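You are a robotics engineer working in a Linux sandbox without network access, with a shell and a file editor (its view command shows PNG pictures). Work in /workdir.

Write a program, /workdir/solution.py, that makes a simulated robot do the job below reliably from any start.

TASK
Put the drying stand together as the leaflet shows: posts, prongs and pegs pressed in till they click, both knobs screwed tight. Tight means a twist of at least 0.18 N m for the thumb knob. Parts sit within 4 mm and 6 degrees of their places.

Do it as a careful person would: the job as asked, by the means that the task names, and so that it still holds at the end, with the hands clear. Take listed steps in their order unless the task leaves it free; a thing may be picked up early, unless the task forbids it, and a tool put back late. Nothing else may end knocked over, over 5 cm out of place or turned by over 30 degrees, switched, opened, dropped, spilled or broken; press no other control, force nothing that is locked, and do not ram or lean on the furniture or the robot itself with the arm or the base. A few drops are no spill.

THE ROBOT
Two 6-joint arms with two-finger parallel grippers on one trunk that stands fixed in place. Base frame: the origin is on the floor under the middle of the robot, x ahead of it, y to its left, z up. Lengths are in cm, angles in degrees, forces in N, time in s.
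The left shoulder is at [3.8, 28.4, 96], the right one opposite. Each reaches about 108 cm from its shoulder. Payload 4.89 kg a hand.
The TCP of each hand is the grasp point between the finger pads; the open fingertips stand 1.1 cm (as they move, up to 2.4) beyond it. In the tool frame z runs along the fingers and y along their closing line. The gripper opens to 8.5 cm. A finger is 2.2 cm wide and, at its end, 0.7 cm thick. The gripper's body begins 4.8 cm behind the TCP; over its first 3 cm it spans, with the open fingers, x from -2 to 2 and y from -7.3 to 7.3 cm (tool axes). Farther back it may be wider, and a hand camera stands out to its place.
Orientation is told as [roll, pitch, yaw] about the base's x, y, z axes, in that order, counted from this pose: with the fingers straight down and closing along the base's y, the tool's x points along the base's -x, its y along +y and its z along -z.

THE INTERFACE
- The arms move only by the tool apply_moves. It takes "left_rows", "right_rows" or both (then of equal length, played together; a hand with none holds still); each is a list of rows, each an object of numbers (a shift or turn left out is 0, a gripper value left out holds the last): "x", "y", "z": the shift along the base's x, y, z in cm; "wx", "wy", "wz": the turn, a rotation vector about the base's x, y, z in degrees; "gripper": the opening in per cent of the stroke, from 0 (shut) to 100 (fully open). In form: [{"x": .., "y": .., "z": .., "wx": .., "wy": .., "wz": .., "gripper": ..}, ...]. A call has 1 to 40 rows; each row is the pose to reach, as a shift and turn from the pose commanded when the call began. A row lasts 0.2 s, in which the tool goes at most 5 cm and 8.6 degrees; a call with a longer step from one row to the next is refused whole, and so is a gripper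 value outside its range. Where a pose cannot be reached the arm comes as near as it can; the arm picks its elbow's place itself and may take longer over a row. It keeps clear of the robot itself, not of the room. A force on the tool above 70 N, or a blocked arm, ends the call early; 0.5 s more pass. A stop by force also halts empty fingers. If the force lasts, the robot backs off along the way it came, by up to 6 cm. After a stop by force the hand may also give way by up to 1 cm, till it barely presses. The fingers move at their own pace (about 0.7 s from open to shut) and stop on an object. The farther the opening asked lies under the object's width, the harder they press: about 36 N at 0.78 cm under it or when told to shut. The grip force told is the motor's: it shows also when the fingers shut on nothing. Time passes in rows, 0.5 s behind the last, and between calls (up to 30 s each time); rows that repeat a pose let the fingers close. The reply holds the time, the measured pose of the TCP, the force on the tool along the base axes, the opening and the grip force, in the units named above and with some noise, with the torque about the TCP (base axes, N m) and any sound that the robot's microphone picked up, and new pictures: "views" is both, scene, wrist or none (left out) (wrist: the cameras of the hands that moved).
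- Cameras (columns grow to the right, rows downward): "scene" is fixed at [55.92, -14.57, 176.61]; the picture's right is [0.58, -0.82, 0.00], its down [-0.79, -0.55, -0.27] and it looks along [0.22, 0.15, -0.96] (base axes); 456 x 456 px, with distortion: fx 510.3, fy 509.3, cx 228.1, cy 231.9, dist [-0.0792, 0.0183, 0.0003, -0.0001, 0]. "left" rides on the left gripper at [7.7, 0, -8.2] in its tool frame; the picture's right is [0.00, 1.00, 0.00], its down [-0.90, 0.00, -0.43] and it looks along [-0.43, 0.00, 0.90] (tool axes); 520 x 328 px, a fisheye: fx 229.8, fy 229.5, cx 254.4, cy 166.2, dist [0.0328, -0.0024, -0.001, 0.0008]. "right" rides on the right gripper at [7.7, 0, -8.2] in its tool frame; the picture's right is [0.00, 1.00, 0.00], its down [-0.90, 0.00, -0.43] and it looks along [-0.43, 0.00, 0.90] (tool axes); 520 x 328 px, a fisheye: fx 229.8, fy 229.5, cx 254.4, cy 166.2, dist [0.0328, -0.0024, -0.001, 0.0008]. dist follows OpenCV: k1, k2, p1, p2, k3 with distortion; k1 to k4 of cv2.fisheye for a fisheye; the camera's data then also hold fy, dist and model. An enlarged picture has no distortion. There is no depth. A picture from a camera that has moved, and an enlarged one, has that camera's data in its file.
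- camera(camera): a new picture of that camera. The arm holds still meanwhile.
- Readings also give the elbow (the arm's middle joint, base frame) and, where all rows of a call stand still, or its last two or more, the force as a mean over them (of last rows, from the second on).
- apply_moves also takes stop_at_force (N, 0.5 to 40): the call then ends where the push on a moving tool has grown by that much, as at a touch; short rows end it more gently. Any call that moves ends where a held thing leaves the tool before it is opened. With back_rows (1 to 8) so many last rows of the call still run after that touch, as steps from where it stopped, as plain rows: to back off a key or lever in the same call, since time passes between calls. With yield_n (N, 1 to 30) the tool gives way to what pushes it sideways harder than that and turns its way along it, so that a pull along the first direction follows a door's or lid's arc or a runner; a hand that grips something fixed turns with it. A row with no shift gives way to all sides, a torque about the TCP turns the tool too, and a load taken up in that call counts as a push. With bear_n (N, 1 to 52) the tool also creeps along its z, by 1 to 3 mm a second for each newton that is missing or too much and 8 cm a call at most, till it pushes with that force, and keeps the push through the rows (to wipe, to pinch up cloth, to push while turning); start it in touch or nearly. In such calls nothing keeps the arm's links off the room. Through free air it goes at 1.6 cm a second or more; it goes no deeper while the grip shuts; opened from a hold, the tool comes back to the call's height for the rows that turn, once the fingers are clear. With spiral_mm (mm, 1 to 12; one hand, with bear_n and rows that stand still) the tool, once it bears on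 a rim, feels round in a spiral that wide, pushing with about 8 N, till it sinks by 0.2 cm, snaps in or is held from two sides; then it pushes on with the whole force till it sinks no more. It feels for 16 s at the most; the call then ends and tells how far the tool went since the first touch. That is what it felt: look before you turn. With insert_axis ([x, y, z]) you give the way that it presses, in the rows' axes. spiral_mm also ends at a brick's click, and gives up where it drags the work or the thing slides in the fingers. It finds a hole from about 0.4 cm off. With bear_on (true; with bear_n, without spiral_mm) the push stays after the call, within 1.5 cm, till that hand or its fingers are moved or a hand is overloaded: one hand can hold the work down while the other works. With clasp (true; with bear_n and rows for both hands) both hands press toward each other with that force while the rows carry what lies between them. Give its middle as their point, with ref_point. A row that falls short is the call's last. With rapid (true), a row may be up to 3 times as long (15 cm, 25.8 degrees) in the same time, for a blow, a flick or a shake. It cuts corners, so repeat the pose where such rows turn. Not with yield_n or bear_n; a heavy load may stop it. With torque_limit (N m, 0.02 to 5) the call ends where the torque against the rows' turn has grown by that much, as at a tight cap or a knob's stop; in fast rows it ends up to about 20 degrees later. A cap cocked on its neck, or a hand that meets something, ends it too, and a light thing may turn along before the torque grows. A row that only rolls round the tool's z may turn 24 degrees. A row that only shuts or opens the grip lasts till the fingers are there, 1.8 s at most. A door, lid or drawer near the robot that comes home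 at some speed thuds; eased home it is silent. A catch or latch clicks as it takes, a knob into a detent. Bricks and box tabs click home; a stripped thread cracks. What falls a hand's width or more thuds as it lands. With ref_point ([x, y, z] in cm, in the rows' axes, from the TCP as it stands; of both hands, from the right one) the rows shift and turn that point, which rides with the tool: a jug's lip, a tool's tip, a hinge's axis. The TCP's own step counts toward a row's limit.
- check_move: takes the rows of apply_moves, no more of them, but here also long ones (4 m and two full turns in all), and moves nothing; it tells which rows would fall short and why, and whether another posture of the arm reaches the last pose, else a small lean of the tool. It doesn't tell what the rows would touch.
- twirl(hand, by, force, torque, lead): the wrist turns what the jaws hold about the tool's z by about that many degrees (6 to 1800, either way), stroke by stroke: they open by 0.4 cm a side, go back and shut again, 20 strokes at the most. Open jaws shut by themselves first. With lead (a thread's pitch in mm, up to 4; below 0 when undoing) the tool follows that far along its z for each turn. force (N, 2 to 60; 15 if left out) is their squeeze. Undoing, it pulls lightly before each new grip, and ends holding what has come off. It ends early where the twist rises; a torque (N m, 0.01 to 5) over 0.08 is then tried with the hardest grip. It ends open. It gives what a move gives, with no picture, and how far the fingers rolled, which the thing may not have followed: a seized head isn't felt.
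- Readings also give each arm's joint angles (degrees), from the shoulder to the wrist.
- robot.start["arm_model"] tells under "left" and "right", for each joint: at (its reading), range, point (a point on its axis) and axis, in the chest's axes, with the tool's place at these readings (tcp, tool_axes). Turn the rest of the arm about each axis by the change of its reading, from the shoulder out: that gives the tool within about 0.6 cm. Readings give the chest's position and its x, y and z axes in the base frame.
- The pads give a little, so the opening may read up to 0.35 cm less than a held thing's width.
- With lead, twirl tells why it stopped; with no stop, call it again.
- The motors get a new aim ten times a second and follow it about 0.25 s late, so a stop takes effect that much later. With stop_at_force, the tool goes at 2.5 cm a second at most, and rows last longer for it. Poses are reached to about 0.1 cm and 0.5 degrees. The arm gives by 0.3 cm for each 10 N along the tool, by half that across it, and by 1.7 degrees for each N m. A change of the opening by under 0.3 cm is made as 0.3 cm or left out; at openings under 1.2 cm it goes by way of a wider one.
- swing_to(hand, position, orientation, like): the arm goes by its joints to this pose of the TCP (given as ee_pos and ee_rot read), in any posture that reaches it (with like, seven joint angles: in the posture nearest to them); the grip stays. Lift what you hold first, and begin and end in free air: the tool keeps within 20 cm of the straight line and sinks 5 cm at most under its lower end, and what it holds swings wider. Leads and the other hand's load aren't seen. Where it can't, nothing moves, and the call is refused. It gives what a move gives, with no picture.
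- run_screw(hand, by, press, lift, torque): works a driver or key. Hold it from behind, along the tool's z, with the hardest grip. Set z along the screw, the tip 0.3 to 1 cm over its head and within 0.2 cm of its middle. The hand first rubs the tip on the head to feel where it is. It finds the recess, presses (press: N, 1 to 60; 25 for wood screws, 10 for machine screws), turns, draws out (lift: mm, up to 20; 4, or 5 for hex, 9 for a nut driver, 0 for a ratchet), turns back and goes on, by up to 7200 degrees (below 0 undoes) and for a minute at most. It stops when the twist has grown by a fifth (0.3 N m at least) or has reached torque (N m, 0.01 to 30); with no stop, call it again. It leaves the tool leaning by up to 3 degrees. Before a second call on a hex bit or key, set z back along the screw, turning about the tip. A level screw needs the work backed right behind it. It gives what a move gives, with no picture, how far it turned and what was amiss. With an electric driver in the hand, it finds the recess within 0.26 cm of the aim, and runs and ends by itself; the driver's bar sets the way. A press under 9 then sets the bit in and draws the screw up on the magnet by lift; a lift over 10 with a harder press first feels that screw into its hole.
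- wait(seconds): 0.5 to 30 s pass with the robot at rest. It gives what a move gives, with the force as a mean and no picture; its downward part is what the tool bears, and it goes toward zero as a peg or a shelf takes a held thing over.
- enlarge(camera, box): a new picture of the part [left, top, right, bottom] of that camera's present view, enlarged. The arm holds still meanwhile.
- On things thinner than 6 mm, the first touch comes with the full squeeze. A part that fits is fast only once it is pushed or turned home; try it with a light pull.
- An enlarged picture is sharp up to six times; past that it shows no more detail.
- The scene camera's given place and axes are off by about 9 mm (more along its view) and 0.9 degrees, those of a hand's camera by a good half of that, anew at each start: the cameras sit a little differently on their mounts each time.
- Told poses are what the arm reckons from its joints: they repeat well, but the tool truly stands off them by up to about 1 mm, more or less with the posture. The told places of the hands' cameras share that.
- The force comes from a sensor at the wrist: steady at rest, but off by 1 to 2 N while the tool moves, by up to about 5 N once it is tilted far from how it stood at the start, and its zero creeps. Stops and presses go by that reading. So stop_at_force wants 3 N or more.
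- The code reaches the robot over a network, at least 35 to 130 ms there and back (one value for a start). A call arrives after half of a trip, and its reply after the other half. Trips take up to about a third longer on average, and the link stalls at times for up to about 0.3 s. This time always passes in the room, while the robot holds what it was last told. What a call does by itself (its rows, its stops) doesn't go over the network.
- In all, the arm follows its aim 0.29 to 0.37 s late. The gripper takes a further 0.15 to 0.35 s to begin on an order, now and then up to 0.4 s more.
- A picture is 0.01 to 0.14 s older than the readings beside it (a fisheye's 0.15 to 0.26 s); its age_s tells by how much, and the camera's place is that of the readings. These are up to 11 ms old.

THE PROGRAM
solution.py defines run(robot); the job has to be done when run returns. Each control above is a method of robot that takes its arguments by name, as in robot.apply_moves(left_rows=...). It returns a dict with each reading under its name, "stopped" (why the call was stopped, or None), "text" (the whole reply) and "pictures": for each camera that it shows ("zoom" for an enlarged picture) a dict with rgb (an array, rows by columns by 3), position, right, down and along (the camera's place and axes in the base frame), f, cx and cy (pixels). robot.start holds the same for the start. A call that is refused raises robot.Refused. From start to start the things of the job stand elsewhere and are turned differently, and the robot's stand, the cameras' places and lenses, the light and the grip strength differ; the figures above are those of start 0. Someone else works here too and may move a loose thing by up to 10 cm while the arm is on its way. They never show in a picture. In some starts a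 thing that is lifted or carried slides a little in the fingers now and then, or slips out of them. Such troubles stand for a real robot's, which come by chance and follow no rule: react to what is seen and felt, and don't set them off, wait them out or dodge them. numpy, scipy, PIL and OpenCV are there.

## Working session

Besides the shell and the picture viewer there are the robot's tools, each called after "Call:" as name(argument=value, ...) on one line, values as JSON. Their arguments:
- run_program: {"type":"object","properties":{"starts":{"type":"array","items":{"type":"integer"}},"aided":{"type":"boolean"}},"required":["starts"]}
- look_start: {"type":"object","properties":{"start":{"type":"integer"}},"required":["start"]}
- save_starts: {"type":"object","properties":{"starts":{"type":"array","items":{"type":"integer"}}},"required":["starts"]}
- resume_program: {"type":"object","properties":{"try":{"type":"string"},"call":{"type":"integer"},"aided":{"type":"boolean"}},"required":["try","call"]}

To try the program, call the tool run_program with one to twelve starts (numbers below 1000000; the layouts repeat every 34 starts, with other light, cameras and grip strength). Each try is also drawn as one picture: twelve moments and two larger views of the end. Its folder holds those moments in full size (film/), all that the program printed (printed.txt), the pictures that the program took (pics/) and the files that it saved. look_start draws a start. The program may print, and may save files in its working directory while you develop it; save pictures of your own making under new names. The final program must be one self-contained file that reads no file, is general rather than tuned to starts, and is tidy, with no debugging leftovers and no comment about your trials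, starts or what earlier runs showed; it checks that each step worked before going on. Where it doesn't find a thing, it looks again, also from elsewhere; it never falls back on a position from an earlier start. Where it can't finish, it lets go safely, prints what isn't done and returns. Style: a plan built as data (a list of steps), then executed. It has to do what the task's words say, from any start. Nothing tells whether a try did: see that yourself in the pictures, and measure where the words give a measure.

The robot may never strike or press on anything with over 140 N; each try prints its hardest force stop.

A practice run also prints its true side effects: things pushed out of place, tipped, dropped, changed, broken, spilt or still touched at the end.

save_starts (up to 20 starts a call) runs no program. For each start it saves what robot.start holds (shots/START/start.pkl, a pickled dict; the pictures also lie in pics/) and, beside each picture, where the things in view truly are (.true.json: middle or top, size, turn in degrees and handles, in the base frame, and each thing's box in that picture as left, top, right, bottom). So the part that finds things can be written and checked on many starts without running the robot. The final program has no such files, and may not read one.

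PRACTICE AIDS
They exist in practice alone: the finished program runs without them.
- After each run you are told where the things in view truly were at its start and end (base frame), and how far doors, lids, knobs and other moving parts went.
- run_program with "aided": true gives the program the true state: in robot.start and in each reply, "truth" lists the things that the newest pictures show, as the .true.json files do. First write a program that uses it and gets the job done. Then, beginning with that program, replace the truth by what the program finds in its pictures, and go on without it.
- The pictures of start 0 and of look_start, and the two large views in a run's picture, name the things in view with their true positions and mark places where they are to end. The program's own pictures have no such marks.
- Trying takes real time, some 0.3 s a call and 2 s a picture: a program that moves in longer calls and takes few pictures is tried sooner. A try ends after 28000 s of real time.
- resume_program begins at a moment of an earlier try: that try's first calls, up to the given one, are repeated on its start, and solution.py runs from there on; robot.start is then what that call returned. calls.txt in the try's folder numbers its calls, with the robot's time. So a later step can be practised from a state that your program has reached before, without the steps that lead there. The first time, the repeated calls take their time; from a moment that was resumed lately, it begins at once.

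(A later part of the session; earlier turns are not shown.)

```bash
cd /workdir; cat src/40_planning.py src/60_body.py
```

```text
# ---------------------------------------------------------------------------- planning

TILTS = {0: 0.5, 12: 0.1, 22: 0.0, 31: 0.1, 39: 0.4, 46: 0.8, 53: 1.5, 60: 2.5,
         -12: 0.9, -24: 1.5, -36: 2.5}
PAD_HEIGHTS = {"post": (15.2, 16.4), "prong": (13.0, 13.9), "peg": (7.5, 8.4), "holder": (7.4, 8.2)}
APPROACH, LIFT = 6.0, 3.2
SAFE = 2.0


def grips(shape):
    """Ways to hold a part, each a tool pose in the part's frame with a cost."""
    tip = fingertip(shape.width)
    for tilt, cost in TILTS.items():
        sin, cos = np.sin(np.radians(tilt)), np.cos(np.radians(tilt))
        if shape.name in PAD_HEIGHTS:
            for rank, height in enumerate(PAD_HEIGHTS[shape.name]):
                grip = tool_pose((0, 0, height), 0, tilt) @ pose((0, 0, PAD_LENGTH / 2 - tip))
                yield grip, cost + 0.5 * rank
        elif shape is KNOB and abs(tilt) < 50:
            across = 0.4 * sin
            back = (0.85 - (PAD_HALF_WIDTH - abs(across)) * abs(sin)) / cos
            yield tool_pose((0, 0, 1.2), 0, tilt) @ pose((-across, 0, back - tip)), abs(tilt) / 25
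        elif shape.name == "rail" and abs(tilt) < 40:
            for along, (depth, depth_cost) in itertools.product((5, 4, 6.5, 2.5, 0),
                                                                ((1.5, 0), (0.9, 0.4))):
                edge = (-along, 0, shape.height - depth + PAD_HALF_WIDTH * abs(sin))
                unseen = max(0, 4.5 + min(tilt, 0) / 6 - along)
                yield (tool_pose(edge, 0, tilt) @ pose((0, 0, -tip)),
                       abs(tilt) / 25 + depth_cost + 0.5 * unseen + 0.05 * along)


def shallow_grips(shape, tilts):
    """Ways to take a part that lies on its side, with the fingertips just clear of the ground."""
    depth, tip = min(shape.width / 2 - 0.22, 1.3), fingertip(shape.width)
    for (rank, share), tilt in itertools.product(enumerate((0.78, 0.62, 0.46, 0.3)), tilts):
        across = np.sign(tilt) * (depth - PAD_HALF_WIDTH * abs(np.cos(np.radians(tilt))))
        yield (tool_pose((across, 0, share * shape.height), 0, tilt) @ pose((0, 0, -tip)),
               abs(abs(tilt) - np.median(np.abs(tilts))) / 20 + 0.5 * rank ** 2 / 3)


def onward_grips(part):
    """Ways to take a part as it lies, with which it can be held upright."""
    if lean(part.pose) < 55:
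        return list(grips(part.shape))
    return list(shallow_grips(part.shape, (46, 54, 62, 70)))


def relay_grips(part):
    """Ways to take a part as it lies, only to put it down again."""
    shape, slant = part.shape, lean(part.pose)
    middle = shape.height / 2 * UP
    if slant > 135:
        return [(turned(grip, (180, 0, 0), middle), cost) for grip, cost in grips(shape)]
    ways = list(grips(shape)) if slant < 55 else []
    if shape in (RAIL, KNOB) and slant > 4:
        ways += [(turned(grip, (roll, 0, 0), middle), cost + abs(roll) / 15)
                 for grip, cost in ways for roll in (13, -13, 26, -26) if cost < 1.6]
    if shape.name != "rail" and slant > 20:
        ways += shallow_grips(shape, [side * tilt for side in (1, -1) for tilt in range(46, 135, 11)])
    return ways


def equivalents(shape, frame, step=10):
    """All poses in which a part looks the same as in this one."""
    count = shape.symmetry or 360 // step
    return np.array([frame @ yawed(360 * i / count) for i in range(count)])


def opening(shape):
    """How far the fingers open to take a part or to leave it."""
    return shape.width + 1.3


def load_spheres(shape, grip):
    """The spheres of a part that is held with this grip, in the tool frame."""
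    return np.c_[place(inverse(grip), shape.core), shape.spheres[:, 3]]


def strain(joints):
    """A cost for postures near the arm's limits."""
    return (np.maximum(0, 32 - joints[..., 2]) / 10 + np.maximum(0, np.abs(joints[..., 5]) - 120) / 60
            + np.abs(joints[..., 4] - 90) / 60 + np.abs(joints[..., 5]) / 500)


def crowding(room):
    """A cost for a small clearance; infinite for none."""
    return np.where(room > 0.08, 3 * np.maximum(0, 1 - room / 1.2) ** 2, np.inf)


@dataclass
class Visit:
    """The tool's pose where it takes or leaves a part, and the shift that frees the open hand.

    For a knob, sweep is how far the hand can turn it from there in one stroke.
    """
    tool: np.ndarray
    away: np.ndarray
    cost: float
    sweep: float = 0.0


def room_to_work(hand, shape, joints, solids):
    """The arm's clearance with the fingers on a part, and with them opened from it."""
    spheres = np.vstack([hand_spheres(shape.width), hand_spheres(opening(shape))])
    return arm_clearance(hand, joints, spheres, solids)


def best_visit(hand, shape, grip, frames, rise, solids):
    """The best of these poses of a part for a grip; the part has to go up and down by rise."""
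    tools = frames @ grip
    low, high = solve(hand, tools), solve(hand, shifted(tools, rise * UP))
    keep = in_range(low) & in_range(high) & (np.abs(low - high).max(axis=1) < 60)
    if not keep.any():
        return None
    frames, tools, low, high = frames[keep], tools[keep], low[keep], high[keep]
    spread = hand_spheres(opening(shape))
    room = np.min([room_to_work(hand, shape, low + (high - low) / rise, solids),
                   arm_clearance(hand, high, hand_spheres(shape.width), solids),
                   np.maximum(0.2, arm_clearance(hand, high, load_spheres(shape, grip), solids))], axis=0)
    cost = (crowding(room) + crowding(room_to_work(hand, shape, low, solids)) / 4
            + np.maximum(strain(low), strain(high)))
    best = None
    for i in np.argsort(cost)[:4]:
        if np.isinf(cost[i]) or (best and best.cost <= cost[i]):
            break
        own = [solid.at(frames[i]) for solid in shape.solids]
        for rank, way in enumerate((-tools[i, :3, 2], frames[i, :3, 2], UP)):
            line = np.array([shifted(tools[i], way * far) for far in np.linspace(0.9, APPROACH, 8)])
            joints = solve(hand, line)
            others = arm_clearance(hand, joints, spread, solids)
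            if np.abs(joints - low[i]).max() < 60 and hand_clearance(line, spread, own).min() > 0:
                total = (cost[i] - crowding(room[i]) + crowding(min(room[i], others.min()))
                         + crowding(others[-1] - 0.3) / 2 + 0.2 * rank)
                if total < (best.cost if best else np.inf):
                    best = Visit(tools[i], way * APPROACH, float(total))
    return best


def best_sweep(hand, grip, frame, rise, solids):
    """The visit from which a hand can turn a knob in this pose farthest clockwise."""
    frames = equivalents(KNOB, frame)[::-1]
    joints, landing = solve(hand, frames @ grip), solve(hand, shifted(frames @ grip, UP))
    free = in_range(landing) & (np.maximum(strain(joints), strain(landing)) < 2.2)
    free &= np.minimum(room_to_work(hand, KNOB, joints, solids) + 0.6,
                       room_to_work(hand, KNOB, landing, solids)) > 0.7
    onward = free & np.roll(free, -1) & (np.abs(joints - np.roll(joints, -1, axis=0)).max(axis=1) < 22)
    sweeps = np.array([10 * np.cumprod(np.roll(onward, -i)[:27]).sum() for i in range(len(frames))])
    for i in np.argsort(-sweeps, kind="stable")[:8]:
        visit = sweeps[i] >= 60 and best_visit(hand, KNOB, grip, frames[i][None], rise, solids)
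        if visit:
            return Visit(visit.tool, visit.away, visit.cost / 2 + 300 / sweeps[i], sweeps[i])
    return None


@dataclass
class Goal:
    """A pose for a part, to which it comes straight down by rise."""
    frame: np.ndarray
    rise: float
    is_screwed: bool = False

    def visit(self, hand, shape, grip, solids):
        if self.is_screwed:
            return best_sweep(hand, grip, self.frame, self.rise, solids)
        return best_visit(hand, shape, grip, equivalents(shape, self.frame), self.rise, solids)


@dataclass
class Transfer:
    """A way to take a part to a goal."""
    part: Thing
    goal: Goal
    hand: str
    grip: np.ndarray
    pick: Visit
    leave: Visit
    cost: float


def plan_transfer(part, goal, solids, choices=None):
    """The easiest way for either hand to take a part to a goal, by one of these grips; or None."""
    shape, best = part.shape, None
    choices = sorted(choices or onward_grips(part), key=lambda choice: choice[1])
    for (grip, cost), hand in itertools.product(choices, HANDS):
        if best and best.cost <= cost + 0.5:
            break
        pick = Goal(part.pose, LIFT).visit(hand, shape, grip, solids)
        if not pick or (best and best.cost <= cost + pick.cost):
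            continue
        leave = goal.visit(hand, shape, grip, solids)
        if leave and not (best and best.cost <= cost + pick.cost + leave.cost):
            best = Transfer(part, goal, hand, grip, pick, leave, cost + pick.cost + leave.cost)
    return best


def plan_push(points, solids, margin):
    """The easiest way to lead the shut fingers' lowest edge through points, each with its obstacles.

    Gives the hand and the tool's pose at the first point, or None.
    """
    ways = []
    for tilt, hand in itertools.product(TILTS, HANDS):
        edge = pose((-np.clip(tilt / 15, -1, 1), 0, -fingertip(0)))
        tools = np.array([tool_pose(points[0], azimuth, tilt) @ edge for azimuth in range(0, 360, 15)])
        costs = np.full(len(tools), abs(tilt) / 15)
        for point, obstacles in zip(points, solids):
            alive = costs < np.inf
            joints = solve(hand, shifted(tools[alive], point - points[0]))
            room = arm_clearance(hand, joints, hand_spheres(0), obstacles) - margin
            costs[alive] += (crowding(room) + strain(joints)) / len(points)
        ways += [(cost, hand, tool) for cost, tool in zip(costs, tools) if cost < np.inf]
    return min(ways, key=lambda way: way[0])[1:] if ways else None


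def open_grips(part, solids):
    """The relay grips with which a hand gets at a part."""
    return ((grip, cost) for grip, cost in relay_grips(part)
            if any(Goal(part.pose, LIFT).visit(hand, part.shape, grip, solids) for hand in HANDS))


def plan_shove(part, solids):
    """A way to push a part to where a hand gets at it, as (hand, tool above the start, shift); or None."""
    core, radii = place(part.pose, part.shape.core) + 0.4 * UP, part.shape.spheres[:, 3]
    things, shoves = [solid for solid in solids if solid not in ROOM], []
    turns = range(0, 360, 20 if part.shape is KNOB else 90)
    for turn, far in itertools.product(turns, (3, 5, 8, 12, 17, 24)):
        shift = far * yawed(heading(part.pose) + turn)[:3, 0]
        swept = np.linspace(core, core + shift, 2 * far + 1)[2:]
        room = clearance(swept[:, :, None], radii[:, None], things)
        if swept[-1, :, 0].min() > min(66, core[:, 0].min()) and room.min() > -0.15:
            shoves.append((0.05 * far + 0.3 * max(0, (part.middle + shift)[0] - 86) - room[-1].mean(), shift))
    height = min(solid.corners[:, 2].min() for solid in part.solids) + 0.35
    for _, shift in sorted(shoves, key=lambda shove: shove[0]):
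        way = unit(shift)
        behind = ((part.middle - core) @ way + radii).max() + 1.3
        for aside in (0, 0.6, -0.6):
            start = part.middle * (1, 1, 0) + height * UP - behind * way + aside * np.cross(UP, way)
            points = [start + LIFT * UP, *np.linspace(start, start + shift + 0.5 * way, 4)]
            push = plan_push(points, [solids + part.solids] * 2 + [solids] * 3, 0)
            if push and any(open_grips(Thing(part.shape, shifted(part.pose, shift)), solids)):
                return *push, shift + 0.5 * way
            if push:
                break
    return None


def free_spots(shape, roll, solids):
    """Poses on the table, with room all round, in which a part may rest for a while; the nearest first."""
    spots = sorted(grid((68, 86), (-36, 48), 3), key=lambda spot: np.hypot(3 * (spot[0] - 71), spot[1]))
    frames = [resting(shape, TABLE, yaw, roll) for yaw in (range(0, 360, 30) if roll else [90])]
    things = [solid for solid in solids if solid not in ROOM]
    for spot, frame in itertools.product(spots, frames):
        points = place(frame, shape.core) + spot
        if points[:, 0].min() > 66 and clearance(points, shape.spheres[:, 3], things) > 2.9:
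            yield shifted(frame, spot)


def plan_relay(part, goal, solids):
    """A way to put a part down on the table so that it lies better for its goal, or None.

    A rail on its edge and a knob on its side may be let go leaning, from where they tip flat.
    """
    shape = RAIL if part.shape is RAIL_ON_EDGE else part.shape
    choices = list(open_grips(part, solids))
    rolls = [] if shape in RODS else [0]
    if shape is not RAIL and lean(part.pose) > 20:
        rolls.append(shape.lying)
    for roll in rolls if choices else []:
        tips = (42, -42) if part.shape is RAIL_ON_EDGE else (0, 24) if shape is KNOB else (0,)
        for spot in itertools.islice(free_spots(shape, roll, solids), 150 if roll else 20):
            rest = Thing(shape, spot)
            ground = rest.middle * (1, 1, 0)
            onward = Goal(pose(ground + TABLE * UP), LIFT) if roll and shape is KNOB else goal
            for tip in tips if plan_transfer(rest, onward, solids) else []:
                frame = shifted(resting(part.shape, TABLE + 0.3, heading(spot), roll + tip), ground)
                turns = (0, 90, 180, 270) if tip and shape is KNOB and not roll else (0,)
                for turn in turns:
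                    down = Goal(turned(frame, turn * UP, ground), LIFT)
                    transfer = plan_transfer(part, down, solids, choices)
                    if transfer:
                        return transfer
    return None


class Router:
    """Finds a path in joint space on which the arm, the hand and its load keep clear."""

    SPREAD = np.array([9.0, 12.0, 18.0, 20.0, 18.0, 35.0])
    WEIGHT = np.array([1.5, 1.5, 1.0, 0.6, 0.6, 0.45])
    random = np.random.default_rng(0)

    def __init__(self, hand, spheres, solids, start, goal):
        self.hand, self.spheres, self.solids = hand, spheres, solids
        self.ends = solve(hand, np.array([start, goal]))
        self.end_points = np.array([start[:3, 3], goal[:3, 3]])
        self.end_room = self.room(self.ends)[0]

    def room(self, joints):
        tools, centres = forward(self.hand, joints)
        return np.minimum(hand_clearance(tools, self.spheres, self.solids),
                          clearance(centres, ARM_RADII, self.solids)), tools[:, :3, 3]

    def is_free(self, first, second):
        """Whether a straight piece keeps SAFE, or near the ends nearly the room found there."""
        count = int(self.distance(first, second) / 0.8) + 2
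        joints = np.linspace(first, second, count)
        for part in (joints[::5], joints):
            room, points = self.room(part)
            far = length(points[:, None] - self.end_points)
            wanted = np.minimum(SAFE, (self.end_room - 0.25 * np.abs(self.end_room) - 0.02
                                       + 0.1 * far).min(axis=1))
            if (room < wanted).any():
                return False
        return True

    def distance(self, first, second):
        return length((first - second) * self.WEIGHT)

    def sample(self):
        while True:
            share = self.random.choice([0, 1, self.random.random()])
            joints = self.ends[0] + share * (self.ends[1] - self.ends[0])
            joints = joints + self.SPREAD * self.random.normal(size=6) * self.random.uniform(0.1, 1.2)
            joints[1] -= self.random.uniform(0, 10)
            if in_range(joints):
                return joints

    def escapes(self):
        """Postures straight above and behind either end, the nearest first."""
        for far, tool in itertools.product((4, 8, 13, 20, 28), forward(self.hand, self.ends)[0]):
            home = -outward_to(self.hand, tool[:3, 3])
            for way in (UP, -tool[:3, 2], UP + 0.5 * home, 0.4 * UP + home):
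                joints = solve(self.hand, shifted(tool, far * unit(way)))[0]
                if in_range(joints):
                    yield joints

    def connect(self, tries=1200):
        """Grow a tree from either end until the two can be joined."""
        trees = [[[self.ends[0]]], [[self.ends[1]]]]
        for joints in itertools.chain(self.escapes(), (self.sample() for _ in range(tries))):
            if self.room(joints[None])[0][0] < min(self.end_room.min(), SAFE) - 0.1:
                continue
            branches = []
            for tree in trees:
                nearest = sorted(tree, key=lambda branch: self.distance(branch[-1], joints))[:2]
                branch = next((b for b in nearest if self.is_free(b[-1], joints)), None)
                if branch:
                    tree.append(branch + [joints])
                    branches.append(branch)
            if len(branches) == 2:
                return branches[0] + [joints] + branches[1][::-1]
        return None

    def shorten(self, path):
        for _ in range(25):
            i = self.random.integers(1, len(path) - 1)
            before, after = path[i - 1], path[i + 1]
            if self.is_free(before, after):
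                del path[i]
                if len(path) == 2:
                    break
                continue
            toward = before + self.random.random() * (after - before)
            nearer = path[i] + self.random.uniform(0.15, 0.5) * (toward - path[i])
            if self.is_free(before, nearer) and self.is_free(nearer, after):
                path[i] = nearer
        return path

    def path(self):
        """The corners of a free path from the start to the goal, or None."""
        if np.isnan(self.ends).any():
            return None
        if self.is_free(*self.ends):
            return list(self.ends)
        path = self.connect()
        return path and self.shorten(path)


# ---------------------------------------------------------------------------- moving

MOST_ROWS = 40
TOUCH = 4.0
GIVE_DOWN, GIVE_ASIDE = 0.052, 0.03


class Trouble(Exception):
    """A step did not go as planned; weight tells how much patience that uses up."""

    def __init__(self, why, weight=1):
        super().__init__(why)
        self.weight = weight


def eased(efforts):
    """Where the rows of a move lie, as shares of it, given its effort (in rows) so far at each share."""
    total = efforts[-1]
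    count = int(np.ceil(total + 1.5))
    speeds = np.minimum(1, 0.35 * np.minimum(np.arange(count) + 1, count - np.arange(count)))
    while speeds.sum() < total:
        speeds = np.insert(speeds, count // 2, 1.0)
    return np.interp(np.cumsum(speeds) / speeds.sum() * total, efforts,
                     np.linspace(0, 1, len(efforts)))


def nearest_on(path, tool):
    """The pose on a path that is nearest to the tool's."""
    fine = np.linspace(path[:-1], path[1:], 20).reshape(-1, 4, 4)
    best = fine[length(((fine - tool) * (15, 15, 15, 1)).reshape(-1, 16)).argmin()]
    return pose(best[:3, 3], Rotation.from_matrix(best[:3, :3]).as_rotvec(degrees=True))


class Body:
    """The robot's controls, in terms of absolute poses; heard holds the sounds that catches have made."""

    def __init__(self, robot):
        self.robot = robot
        self.readings = dict(robot.start)
        self.aim = {hand: self.tool(hand) for hand in HANDS}
        self.cameras = {name: Camera() for name in (*HANDS, "scene")}
        self.idle = {hand: np.zeros(3) for hand in HANDS}
        self.heard = set()

    def tool(self, hand):
        turn = Rotation.from_euler("xyz", self.readings[hand + "_ee_rot"], degrees=True)
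        return pose(self.readings[hand + "_ee_pos"], turn.as_rotvec(degrees=True)) @ TOOL_DOWN

    def gap(self, hand):
        return self.readings[hand + "_finger_gap"]

    def force(self, hand):
        return np.array(self.readings.get(hand + "_mean force") or self.readings[hand + "_contact_force"])

    def torque(self, hand):
        return np.array(self.readings[hand + "_ft_torque"])

    def listen(self, reply):
        self.heard.update(re.findall("snap|pop", str(reply.get("heard"))))
        return reply

    def send(self, hand, rows, **options):
        """One call of apply_moves; gives why it was stopped, or None."""
        try:
            self.readings = self.listen(self.robot.apply_moves(**{hand + "_rows": rows}, **options))
        except self.robot.Refused as refusal:
            raise Trouble(str(refusal)) from refusal
        return self.readings["stopped"]

    def play(self, hand, tools, pressing=False, **options):
        """Go through these poses, one a row; gives why the arm was stopped, or None."""
        for first in range(0, len(tools), MOST_ROWS):
            chunk, aim = np.array(tools[first:first + MOST_ROWS]), self.aim[hand]
            rows, last = [], np.zeros(3)
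            for shift, turn in zip(chunk[:, :3, 3] - aim[:3, 3], turn_between(aim, chunk)):
                last = min(turn, turn - 360 * unit(turn), key=lambda way: length(way - last))
                rows.append(dict(zip(("x", "y", "z", "wx", "wy", "wz"), map(float, [*shift, *last]))))
            stopped = self.send(hand, rows, **options)
            tool = self.tool(hand)
            aim = nearest_on([aim, *chunk], tool) if stopped else chunk[-1]
            astray = length(tool[:3, 3] - aim[:3, 3]) > 0.3 or length(turn_between(tool, aim)) > 1.5
            self.aim[hand] = tool if astray and (stopped or not pressing) else aim
            if stopped and "left the tool" in stopped:
                raise Trouble("the part has slipped out of the fingers")
            if stopped:
                return stopped
        return None

    def line(self, hand, goal, step=2.5, **options):
        """Go straight to a pose, by at most step a row."""
        start = self.aim[hand]
        shift, turn = goal[:3, 3] - start[:3, 3], turn_between(start, goal)
        shares = eased([0, max(length(shift) / step, length(turn) / 6, 0.01)])
        tools = [shifted(turned(start, share * turn, start[:3, 3]), share * shift) for share in shares]
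        return self.play(hand, tools + tools[-1:], **options)

    def shift(self, hand, shift, step=2.5, **options):
        return self.line(hand, shifted(self.aim[hand], shift), step, **options)

    def nudge(self, hand, turn, about):
        """Make a small turn by way of a larger one, which the arm follows more exactly."""
        goal = turned(self.aim[hand], turn, about)
        self.line(hand, shifted(turned(goal, 1.6 * unit(turn), about), 0.3 * UP))
        return self.play(hand, [goal] * 3)

    def pause(self, hand):
        """Hold still, for new readings."""
        self.play(hand, [self.aim[hand]] * 3, pressing=True)

    def tare(self, hand):
        """Note what the force sensor reads while the tool touches nothing."""
        self.pause(hand)
        self.idle[hand] = self.force(hand)

    def bearing(self, hand):
        """How hard the tool pushes down."""
        return (self.force(hand) - self.idle[hand])[2]

    def bear_more(self, hand, force):
        """Move the aim so that a tool that rests on something pushes down this much harder, and straight."""
        aside = np.clip(self.force(hand) - self.idle[hand], -4, 4) * (1, 1, 0)
        goal = shifted(self.aim[hand], GIVE_ASIDE * aside - GIVE_DOWN * force * UP)
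        return self.play(hand, [goal] * 3, pressing=True)

    def bear(self, hand, force):
        """Push down with about this force."""
        for _ in range(5):
            missing = force - self.bearing(hand)
            if abs(missing) < 1 + 0.05 * force:
                return
            self.bear_more(hand, np.clip(missing, -20, 8))

    def relax(self, hand):
        """Stop pushing and pulling."""
        goal = self.aim[hand].copy()
        goal[:3, 3] = self.tool(hand)[:3, 3]
        return self.play(hand, [goal] * 3, pressing=True)

    def follow(self, hand, corners):
        """Go along a path in joint space, slowing down at its corners."""
        tools = []
        for start, end in zip(corners, corners[1:]):
            fine = forward(hand, np.linspace(start, end, 60))[0]
            efforts = np.maximum(length(np.diff(fine[:, :3, 3], axis=0)) / 4.2,
                                 length(turn_between(fine[:-1], fine[1:])) / 7.5) + 1e-6
            shares = eased(np.r_[0, np.cumsum(efforts)])
            tools += list(forward(hand, start + shares[:, None] * (end - start))[0])
        return self.play(hand, tools + tools[-1:])

    def grip(self, hand, gap):
        """Set the fingers' opening and wait for them."""
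        row = {"gripper": float(np.clip(100 * gap / STROKE, 0, 100))}
        return self.send(hand, [row, row])

    def screens(self):
        """The spheres of both arms and hands, which hide things from the cameras."""
        spheres = []
        for hand in HANDS:
            tool, on_hand = self.tool(hand), hand_spheres(self.gap(hand))[:-2]
            spheres += [np.c_[place(tool, on_hand[:, :3]), on_hand[:, 3]],
                        np.c_[forward(hand, solve(hand, tool))[1][0], ARM_RADII]]
        return np.vstack(spheres)

    def look(self, camera):
        picture = self.listen(self.robot.camera(camera=camera))["pictures"][camera]
        view = View(picture, self.cameras[camera], self.screens())
        if camera in HANDS:
            view.marks = [pad_marks(self.tool(camera), self.gap(camera), view.eye)]
        return view

    def zoom(self, camera, view, points):
        """An enlarged picture of the part of a fresh view that shows these points."""
        pixels = view.pixels(np.asarray(points))
        half = np.clip(np.ptp(pixels, axis=0).max() / 2, view.size[0] / 11, view.size.min() / 2 - 1)
        middle = np.clip((pixels.min(axis=0) + pixels.max(axis=0)) / 2, half, view.size - half - 1)
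        corners = [round(value) for value in (*(middle - half), *(middle + half))]
        picture = self.listen(self.robot.enlarge(camera=camera, box=corners))["pictures"]["zoom"]
        return View(picture, self.cameras[camera], self.screens())
```

```bash
cd /workdir; cat src/70_cell.py src/75_finding.py
```

```text
# ---------------------------------------------------------------------------- getting about

PARKED = {"left": tool_pose((42, 40, 108), 0, 0), "right": tool_pose((42, -47, 108), 0, 0)}
NEAREST_WALL, ELBOW_ROOM = 62.0, 49.0
TALLEST = TABLE + 21
UNSEEN = {BASE: box((TABLE_EDGE, 140), (-110, 110), (0, TALLEST)),
          BOARD: box((TABLE_EDGE, 140), (-110, 110), (0, TALLEST)),
          LEAFLET: box((100, 140), (-110, 110), (0, TABLE + 28))}


class Cell:
    """The robot among the things that it knows of.

    The arms keep to the right of wall, which lies at most ELBOW_ROOM to the left of the base.
    """

    def __init__(self, robot):
        self.body = Body(robot)
        self.things = []
        self.wall = NEAREST_WALL
        self.held = {}
        self.lost = []
        self.scene = self.first_scene = None
        self.taken_from, self.attempts = None, 0
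        self.way_out = APPROACH * UP

    def all(self, shape):
        return [thing for thing in self.things if thing.shape.name == shape.name]

    @property
    def base(self):
        return self.all(BASE)[0]

    def in_seat(self, step):
        """The part that is known to be in a step's place, or None."""
        return next((part for part in self.all(step.shape)
                     if part.seat is not None and length(part.seat[:2, 3] - step.spot) < 1), None)

    def follow_base(self):
        """Keep the fitted parts with the base after it has been measured anew."""
        for thing in self.things:
            if thing.seat is not None:
                thing.pose = self.base.pose @ thing.seat

    def forget(self, *things):
        """Give up the places of things; the board and its rods are only known together."""
        if any(thing.shape in (BOARD, *RODS) for thing in things):
            things += tuple(thing for thing in self.things
                            if thing.is_loose and thing.shape in (BOARD, *RODS))
        self.things = [thing for thing in self.things if thing not in things]
        self.lost = [*things, *self.lost]
        self.scene = None

    def solids(self, *without):
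        """The obstacles: the room, the known things, and the space where tall ones may yet be."""
        without = [*without, *self.held.values()]
        return (ROOM + [box((-25, 140), (self.wall, 140), (0, 200))]
                + [solid for shape, solid in UNSEEN.items() if not self.all(shape)]
                + [solid for thing in self.things if thing not in without for solid in thing.solids])

    def spheres(self, hand):
        """The spheres of a hand and of what it holds, in the tool frame."""
        load = [load_spheres(self.held[hand].shape, self.held[hand].grip)] if hand in self.held else []
        return np.vstack([hand_spheres(self.body.gap(hand)), *load])

    def is_parked(self, hand):
        return length(self.body.tool(hand)[:3, 3] - PARKED[hand][:3, 3]) < 2

    def carried(self, hand):
        """The part in a hand, with its pose brought up to date."""
        part = self.held[hand]
        part.pose = self.body.tool(hand) @ inverse(part.grip)
        return part

    def travel(self, hand, goal):
        """Take a hand, with what it holds, to a pose by a free path, the other arm out of the way."""
        body, other = self.body, HANDS[hand == "left"]
        if goal is not PARKED[hand] and not self.is_parked(other):
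            self.travel(other, PARKED[other])
        start, spheres = body.aim[hand], self.spheres(hand)
        solids = [solid for solid in self.solids() + arm_solids(other, body.tool(other))
                  if solid not in UNSEEN.values() or hand_clearance(start, spheres, [solid]) > 0]
        corners = Router(hand, spheres, solids, start, goal).path()
        if not corners:
            body.shift(hand, 2 * unit(UP - start[:3, 2]), step=0.4, stop_at_force=2 * TOUCH)
            raise Trouble("no free path")
        stopped = body.follow(hand, corners)
        if hand in self.held:
            self.carried(hand)
        if stopped:
            self.scene = None
            raise Trouble(stopped)

    def free_near(self, hand, tool):
        """The nearest pose above or behind this one that the arm reaches with room to spare, or None."""
        home = -outward_to(hand, tool[:3, 3])
        shifts = sorted(itertools.product(range(0, 40, 2), range(0, 20, 2)), key=lambda s: np.hypot(*s))
        tools = np.array([shifted(tool, up * UP + back * home) for back, up in shifts])
        joints = solve(hand, tools)
        room = arm_clearance(hand, joints, self.spheres(hand), self.solids())
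        free = np.flatnonzero((room > SAFE + 0.2) & (joints[:, 2] > 22))
        return tools[free[0]] if len(free) else None

    def park(self):
        """Lift each hand out from among the things, and take it beside the table."""
        for hand in HANDS:
            if self.is_parked(hand):
                continue
            tool, spheres = self.body.aim[hand], self.spheres(hand)
            rise = TALLEST + SAFE - (place(tool, spheres[:, :3])[:, 2] - spheres[:, 3]).min()
            above = self.free_near(hand, shifted(tool, rise * UP)) if rise > 0 else None
            if above is not None:
                self.travel(hand, above)
            self.travel(hand, PARKED[hand])

    def viewpoint(self, hand, point, distance, aside, tilt):
        """A free pose from which the hand's camera sees a point, turned aside from the arm's line."""
        line = outward_to(hand, point)
        tool = tool_pose(point, np.degrees(np.arctan2(line[1], line[0])) + aside, tilt)
        return self.free_near(hand, tool @ pose(-CAMERA - distance * unit(np.array([-0.2, 0, 1]))))

    def views_of(self, point, distance, angles, hand=None):
        """Pictures of a point from an empty hand's camera, one for each (aside, tilt) in reach."""
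        empty = [other for other in HANDS if other not in self.held]
        hand = hand or min(empty, key=lambda other: length(point - PARKED[other][:3, 3])
                           + 25 * self.is_parked(other))
        views = []
        for aside, tilt in angles:
            tool = self.viewpoint(hand, point, distance, aside, tilt)
            if tool is not None:
                self.travel(hand, tool)
                if self.body.gap(hand) < KNOB.width:
                    self.body.grip(hand, opening(KNOB))
                views.append(self.body.look(hand))
        return views


# ---------------------------------------------------------------------------- finding

WORK_AREA = ((63, 104), (-48, 56))
LEAFLET_AREA = ((90, 116), (-30, 50))
SEARCH_STEPS = {"base": 0.8, "board": 0.8, "leaflet": 0.8, "rail": 0.6, "post": 0.6,
                "prong": 0.5, "peg": 0.5, "knob": 0.35, "holder": 0.3}
AROUND = [(50, 22), (0, -15), (-50, 22)]
FIXED = (0.005,) * 6
FINE = (0.6, 0.35, 0.2, 0.15)
LIKELY, SURE, NO_FIT = 0.42, 0.55, (0.0, [])
INVENTORY = [(BASE, 1), (BOARD, 1), (RAIL, 1), (HOLDER, 1), (KNOB, 2), (POST, 2), (PRONG, 2), (PEG, 2)]


def sliding(thing, shift, turn, rise=0.002):
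    """How far a thing that rests on something may be off: along the level, and about the vertical."""
    axes = np.abs(thing.pose[:3, :3].T)
    return (*(axes @ (shift, shift, rise)), *(axes @ (0.005, 0.005, turn)))


def grazing(views):
    """How far the base may seem raised or sunk: seen from low down, that would pass for a shift."""
    return max(0.002, 0.2 * (1 - (max(view.eye[2] for view in views) - TABLE - BASE_TOP) / 14))


def lies(shape):
    """The ways in which a thing may lie, as (shape, roll, level), the usual one first."""
    if not shape.width:
        return [(STOCKED_BOARD, 0, 0.0)] * (shape is BOARD) + [(shape, 0, 0.0)]
    if shape.name == "rail":
        return [(RAIL, 0, 1.1), (RAIL_ON_EDGE, 0, 0.3), (RAIL, 0, BASE_TOP)]
    return [(shape, roll, level) for roll in (0, shape.lying) for level in (BOARD_TOP, BASE_TOP)]


def hunt(shape, roll, level, view, things, earlier=None):
    """Where in a view, among known things, a thing that lies this way may be, each with its merit.

    Given an earlier picture, only the places that have changed since are tried.
    """
    step, solids = SEARCH_STEPS[shape.name], [solid for thing in things for solid in thing.solids]
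    turn = 360 if roll else 360 / shape.symmetry if shape.symmetry else 1
    yaws = np.arange(0, turn, min(30, 500 * step / shape.girth))
    frames = np.array([resting(shape, TABLE + level, yaw, roll) for yaw in yaws])
    shifts = grid(*LEAFLET_AREA if shape is LEAFLET else WORK_AREA, step)
    top = max(solid.at(frames[0]).corners[:, 2].max() for solid in shape.solids)
    shifts = shifts[view.shows(shifts + top * UP, solids)]
    if shape.width:
        shifts = shifts[np.abs(levels_at(shifts, things) - TABLE - level) < 1.9]
    if earlier:
        shifts = shifts[view.differs(earlier, shifts + Thing(shape, frames[0]).middle)]
    if not len(shifts):
        return {}
    centre, spotted = shifts.mean(axis=0), {}
    for score, frame in search(shape, shifted(frames, centre), shifts - centre, [view], step)[:1500]:
        thing = Thing(shape, frame)
        if (all(length(thing.middle - other.middle) > 2.5 for other in spotted)
                and could_lie(thing, things) and not is_echo(thing, view, things)):
            spotted[thing] = score
        if len(spotted) == 5:
            break
    reaches = np.array([2, 1, 0.5, 0.4]) * step
    shares = {thing: refine({thing: np.maximum(sliding(thing, 1, 3), 0.5)}, [view], things, reaches)[thing]
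              for thing in spotted}
    return {thing: share + 2 * spotted[thing] for thing, share in shares.items()
            if share > (0.25 if earlier else 0.4)}


def levels_at(points, things, margin=0.0):
    """The heights of the surfaces at these points: the table's, the board's or the base's."""
    levels = np.full(len(points), TABLE)
    for solid in (solid for thing in things if thing.shape in (BOARD, BASE) for solid in thing.solids):
        if not solid.is_round:
            over = replace(solid, half=solid.half + 99 * UP).distance(points) < margin
            levels[over] = np.maximum(levels[over], solid.corners[:, 2].max())
    return levels


def levels_under(part, things, margin):
    return levels_at(place(part.pose, part.shape.core), things, margin)


def could_lie(thing, things):
    """Whether a thing is on the table, and neither floats nor reaches into one of these things."""
    points = place(thing.pose, thing.shape.core)
    lowest = min(solid.corners[:, 2].min() for solid in thing.solids)
    return (thing.middle[0] > TABLE_EDGE and lowest < levels_at(points, things, 1.0).max() + 1.3
            and clearance(points, 0, [solid for other in things for solid in other.solids]) > -0.4)


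def is_echo(thing, view, things):
    """Whether most of a thing lies in line with known parts, whose edges it may have borrowed."""
    rays = unit(place(thing.pose, thing.shape.core) - view.eye)
    hits = [solid.entry(view.eye, rays) for other in things if other.shape.width for solid in other.solids]
    return bool(hits) and np.isfinite(hits).any(axis=0).mean() > 0.65


def guesses(part):
    """The ways in which a spotted part may truly lie, as (shape, roll, yaw)."""
    shape, yaw = part.shape, heading(part.pose)
    if shape.name == "rail":
        return [(RAIL, 0, yaw), (RAIL_ON_EDGE, 0, yaw)]
    if shape is KNOB:
        return [(KNOB, 0, 0), (KNOB, 180, 0)] + [(KNOB, 90, yaw + turn) for turn in range(0, 360, 45)]
    if lean(part.pose) > 45:
        return [(shape, shape.lying, yaw), (shape, shape.lying, yaw + 180)]
    return [(shape, 0, turn) for turn in (range(0, 90, 18) if shape is POST else [0])]


def measure(part, views, things):
    """The best fit of a loose part near where it was spotted, as (share of its edges that fit, part).

    It is tried lying flat on what is under it and, unless that is even ground, lying askew.
    Which end of a post is its top shows only by the stud.
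    """
    def fitted(shape, roll, yaw, loose=None):
        level = levels_under(part, things, 0.1).max()
        way = Thing(shape, shifted(resting(shape, level, yaw, roll), part.middle * (1, 1, 0)))
        frames = [turned(way.pose, turn * 140 / shape.girth * UP, way.middle) for turn in (-1, 0, 1)]
        way.pose = search(shape, frames, grid((-2.8, 2.8), (-2.8, 2.8), 0.4), views, 0.4, things)[0][1]
        share = refine({way: loose or sliding(way, 1, 10)}, views, things, (1.2, *FINE))[way]
        stud = agreement(Thing(STUD, way.pose), views, things) if shape is POST else 0
        return share + stud / 2, share, way, roll

    merit, share, flat, roll = max((fitted(*way) for way in guesses(part)), key=lambda fit: fit[0])
    near = [solid for thing in things for solid in thing.solids if thing.shape.width or solid.is_round]
    if (np.ptp(np.r_[levels_under(flat, things, 1.0), levels_under(flat, things, -1.0)]) < 0.1
            and clearance(place(flat.pose, flat.shape.core), flat.shape.spheres[:, 3], near) > 0.3):
        return share, flat
    kind = RAIL if flat.shape is RAIL_ON_EDGE else flat.shape
    tip, turns = 15 if kind is HOLDER else 25, (0, 180) if roll else (0,) if kind is RAIL else (0, 90)
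    askew = [fitted(kind, roll + more, heading(flat.pose) + turn, (1, 1, 1, 15, 15, 10))
             for more in (0, tip, -tip) for turn in turns]
    best = max(askew, key=lambda fit: fit[0])
    return best[1:3] if best[0] > merit + 0.07 else (share, flat)


def confirm_part(cell, *rivals):
    """Look at a loose part from three sides; gives the best fit for these sightings, as (share, [part])."""
    views = cell.views_of(rivals[0].middle, 20 + rivals[0].shape.girth / 12, AROUND)
    fits = [measure(part, views, cell.things) for part in rivals if len(views) > 1]
    fits = [(share, [part]) for share, part in fits
            if could_lie(part, cell.things) and not all(is_echo(part, view, cell.things) for view in views)]
    return max(fits, key=lambda fit: fit[0], default=NO_FIT)


def confirm_base(cell, base):
    """Measure the base with the hands' cameras, and with it how they sit on their mounts."""
    cell.wall = max(NEAREST_WALL, base.pose[1, 3] + ELBOW_ROOM)
    hands = [hand for hand in HANDS if hand not in cell.held]
    cameras = [cell.body.cameras[hand] for hand in hands]
    views = [view for hand in hands for view in
             cell.views_of(base.middle, 29, [(-65, 0), (0, 28), (0, -15), (65, 0)], hand)]
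    frames = [pose((*base.pose[:2, 3], TABLE), (0, 0, heading(base.pose) + flip + turn))
              for turn in (-2, 0, 2) for flip in (0, 180)]
    mounts = [camera.mount for camera in cameras]
    if views:
        base.pose = search(BASE, frames, grid((-5, 5), (-5, 5), 0.6), views, 0.8)[0][1]
        refine({base: sliding(base, 1, 2)}, views, cell.things, (1.5, 1.0, 0.6, 0.45, 0.45), cameras)
        loose = {base: sliding(base, 0.2, 1)}
        share = refine(loose, views, cell.things, (0.3, 0.3, 0.2, 0.12), cameras)[base]
        if share > SURE:
            return share, [base]
    for camera, mount in zip(cameras, mounts):
        camera.mount = mount
    return NO_FIT


def confirm_board(cell, board):
    """Measure the board, either way round, with the rods that stand in it."""
    views, fits = cell.views_of(board.pose[:3, 3] + UP, 32, [(40, 20), (-40, 20)]), []
    for flip in (0, 180) if views else ():
        frames = [pose((*board.pose[:2, 3], TABLE), (0, 0, heading(board.pose) + flip + turn))
                  for turn in (-2, 0, 2)]
        stocked = Thing(STOCKED_BOARD,
                        search(STOCKED_BOARD, frames, grid((-4, 4), (-4, 4), 0.5), views, 0.5)[0][1])
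        refine({stocked: sliding(stocked, 1, 2)}, views, cell.things, FINE)
        bare, *rods = [Thing(shape, stocked.pose @ slot) for shape, slot in [(BOARD, pose()), *BOARD_SLOTS]]
        shares = refine(dict.fromkeys([bare, *rods], FIXED), views, [*cell.things, bare, *rods], (0.25,))
        rods = [rod for rod in rods if shares[rod] > LIKELY]
        if could_lie(bare, cell.things):
            fits.append((shares[bare] - 0.05 * (1 + bool(flip)) + 0.1 * len(rods), [bare, *rods]))
    return max(fits, key=lambda fit: fit[0], default=NO_FIT)


def align_scene(cell):
    """Learn how the scene camera sits, from the things that the hands' cameras have measured."""
    view, camera = cell.scene, cell.body.cameras["scene"]
    for base in cell.all(BASE):
        score, seen = search(BASE, [base.pose], grid((-7, 7), (-7, 7), 0.4), [view], 0.8)[0]
        if score > 0.3:
            turn = np.cross(unit(seen[:3, 3] - view.eye), unit(base.pose[:3, 3] - view.eye))
            camera.mount = camera.mount + np.r_[0, 0, 0, np.degrees(turn @ view.told[:3, :3])]
            known = [thing for thing in cell.things if thing.shape in (BASE, BOARD, *RODS)]
            refine(dict.fromkeys(known, FIXED), [view], cell.things, (1.5, 1.2, 0.7, 0.4, 0.2), [camera])


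def is_gone(thing, view, things):
    """Whether a view shows the place of a thing well, and the thing is not in it."""
    in_sight = len(visible_outline(thing, view, things, thing.shape.girth / 60))
    return in_sight > 30 and refine({thing: FIXED}, [view], things, (0.5,))[thing] < 0.2


def review(cell):
    """Look over the table with the hands away, and give up the places of things that have moved."""
    cell.park()
    scene = cell.body.look("scene")
    cell.forget(*(thing for thing in cell.things if thing.is_loose and is_gone(thing, scene, cell.things)))
    cell.scene, cell.first_scene = scene, cell.first_scene or scene


def overviews(cell):
    """Pictures that show much of the table: the scene camera's, then a hand's from high up."""
    yield cell.scene
    review(cell)
    yield cell.scene
    for y, aside in ((-28, 0), (-12, 40), (4, -40), (20, 0), (38, 0)):
        yield from cell.views_of(np.array([86, y, TABLE]), 36, [(aside, 0)])


def sightings(cell, shape):
    """Where a thing of this shape may be, the likeliest place first; for each, how it may lie there.

    The base and the board are first sought where they were, a part where the table has changed.
    """
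    if not shape.width:
        yield from [[thing] for thing in cell.lost
                    if thing.shape is shape and not is_gone(thing, cell.scene, cell.things)][:1]
    ways = lies(shape)
    for view in overviews(cell):
        is_later = shape.width and view is cell.scene and view is not cell.first_scene
        for earlier, some in itertools.product([cell.first_scene, None] if is_later else [None],
                                               [ways] if shape in RODS else [ways[:1], ways[1:]]):
            merits = {thing: merit for way in some
                      for thing, merit in hunt(*way, view, cell.things, earlier).items()}
            ranked = sorted(merits, key=merits.get, reverse=True)
            for _ in range((2 if view is cell.scene else 1) + (shape in RODS)):
                near = [thing for thing in ranked
                        if length(thing.middle - ranked[0].middle) < shape.girth / 6]
                ranked = [thing for thing in ranked if thing not in near]
                kinds = [(thing.shape, lean(thing.pose) > 45) for thing in near]
                if near:
                    yield [near[kinds.index(kind)] for kind in dict.fromkeys(kinds)]


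def best_sighting(cell, shape):
    """Look closely at one sighting after another, till a fit is sure or no better one turns up."""
    confirm = {BASE: confirm_base, BOARD: confirm_board}.get(shape, confirm_part)
    best, seen = NO_FIT, []
    for rivals in sightings(cell, shape):
        if sum(length(rivals[0].middle - middle) < 2 for middle in seen) < 2:
            best = max(best, confirm(cell, *rivals), key=lambda fit: fit[0])
            if best[0] > max(LIKELY, SURE - 0.025 * len(seen)):
                break
            seen.append(rivals[0].middle)
    return best


def find(cell, shape):
    """Find one more thing of this shape, and add it to the known ones."""
    share, found = best_sighting(cell, shape)
    if share < LIKELY:
        cell.forget(*(thing for thing in cell.things if thing.is_loose))
        raise Trouble(f"the {shape.name} is nowhere to be seen", weight=3)
    cell.things += found
    if not shape.width:
        align_scene(cell)


def track_base(cell, views):
    """Measure the base anew, which the work may have pushed a little; tells whether it is seen."""
    base, rise = cell.base, grazing(views)
    base.pose = before = shifted(base.pose, (TABLE - base.pose[2, 3]) * UP)
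    stayed = refine({base: sliding(base, 0.2, 0.3, rise)}, views, cell.things, FINE)[base], base.pose
    frames = [before @ yawed(turn) for turn in range(-6, 7, 2)]
    others = [thing for thing in cell.things if thing is not base]
    base.pose = search(BASE, frames, grid((-1.8, 1.8), (-1.8, 1.8), 0.3), views, 0.3, others)[0][1]
    moved = refine({base: sliding(base, 0.5, 2, rise)}, views, cell.things, FINE)[base] - 0.1, base.pose
    share, base.pose = max(stayed, moved, key=lambda way: way[0])
    if share < 0.3:
        base.pose = before
    cell.follow_base()
    return share >= 0.3


def seen_in_seat(cell, step, views, give):
    """The part that these views show in a step's place, within give of its height; or None."""
    track_base(cell, views)
    frame = cell.base.pose @ step.seat
    seen = Thing(step.shape, shifted(frame, give / 3 * UP))
    others = [thing for thing in cell.things if thing is not cell.in_seat(step)]
    share = refine({seen: (0.2, 0.2, give / 2, 2, 2, 2)}, views, others, (max(give, 0.6), *FINE))[seen]
    off = place(inverse(frame), seen.middle) - seen.hinge
    if share > 0.35 and length(off[:2]) < 0.4 and abs(off[2]) < give and lean(seen.pose) < 6:
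        seen.seat = shifted(step.seat, off[2] * UP)
        return seen
    return None


def take_stock(cell, step):
    """Find every thing whose place is not known; the step's own part may be in its seat."""
    while True:
        if not cell.scene:
            review(cell)
        if cell.all(BOARD) and not cell.all(LEAFLET):
            merits = hunt(LEAFLET, 0, 0.0, cell.scene, cell.things)
            cell.things += sorted(merits, key=merits.get)[-1:]
        shape = next((shape for shape, count in INVENTORY if len(cell.all(shape)) < count), None)
        if not shape:
            return
        part = None
        if shape is step.shape and not cell.in_seat(step):
            middle = place(cell.base.pose @ step.seat, shape.height / 2 * UP)
            part = seen_in_seat(cell, step, cell.views_of(middle, 22, AROUND), 1.1)
        if part:
            cell.things.append(part)
        else:
            find(cell, shape)
        cell.follow_base()
```

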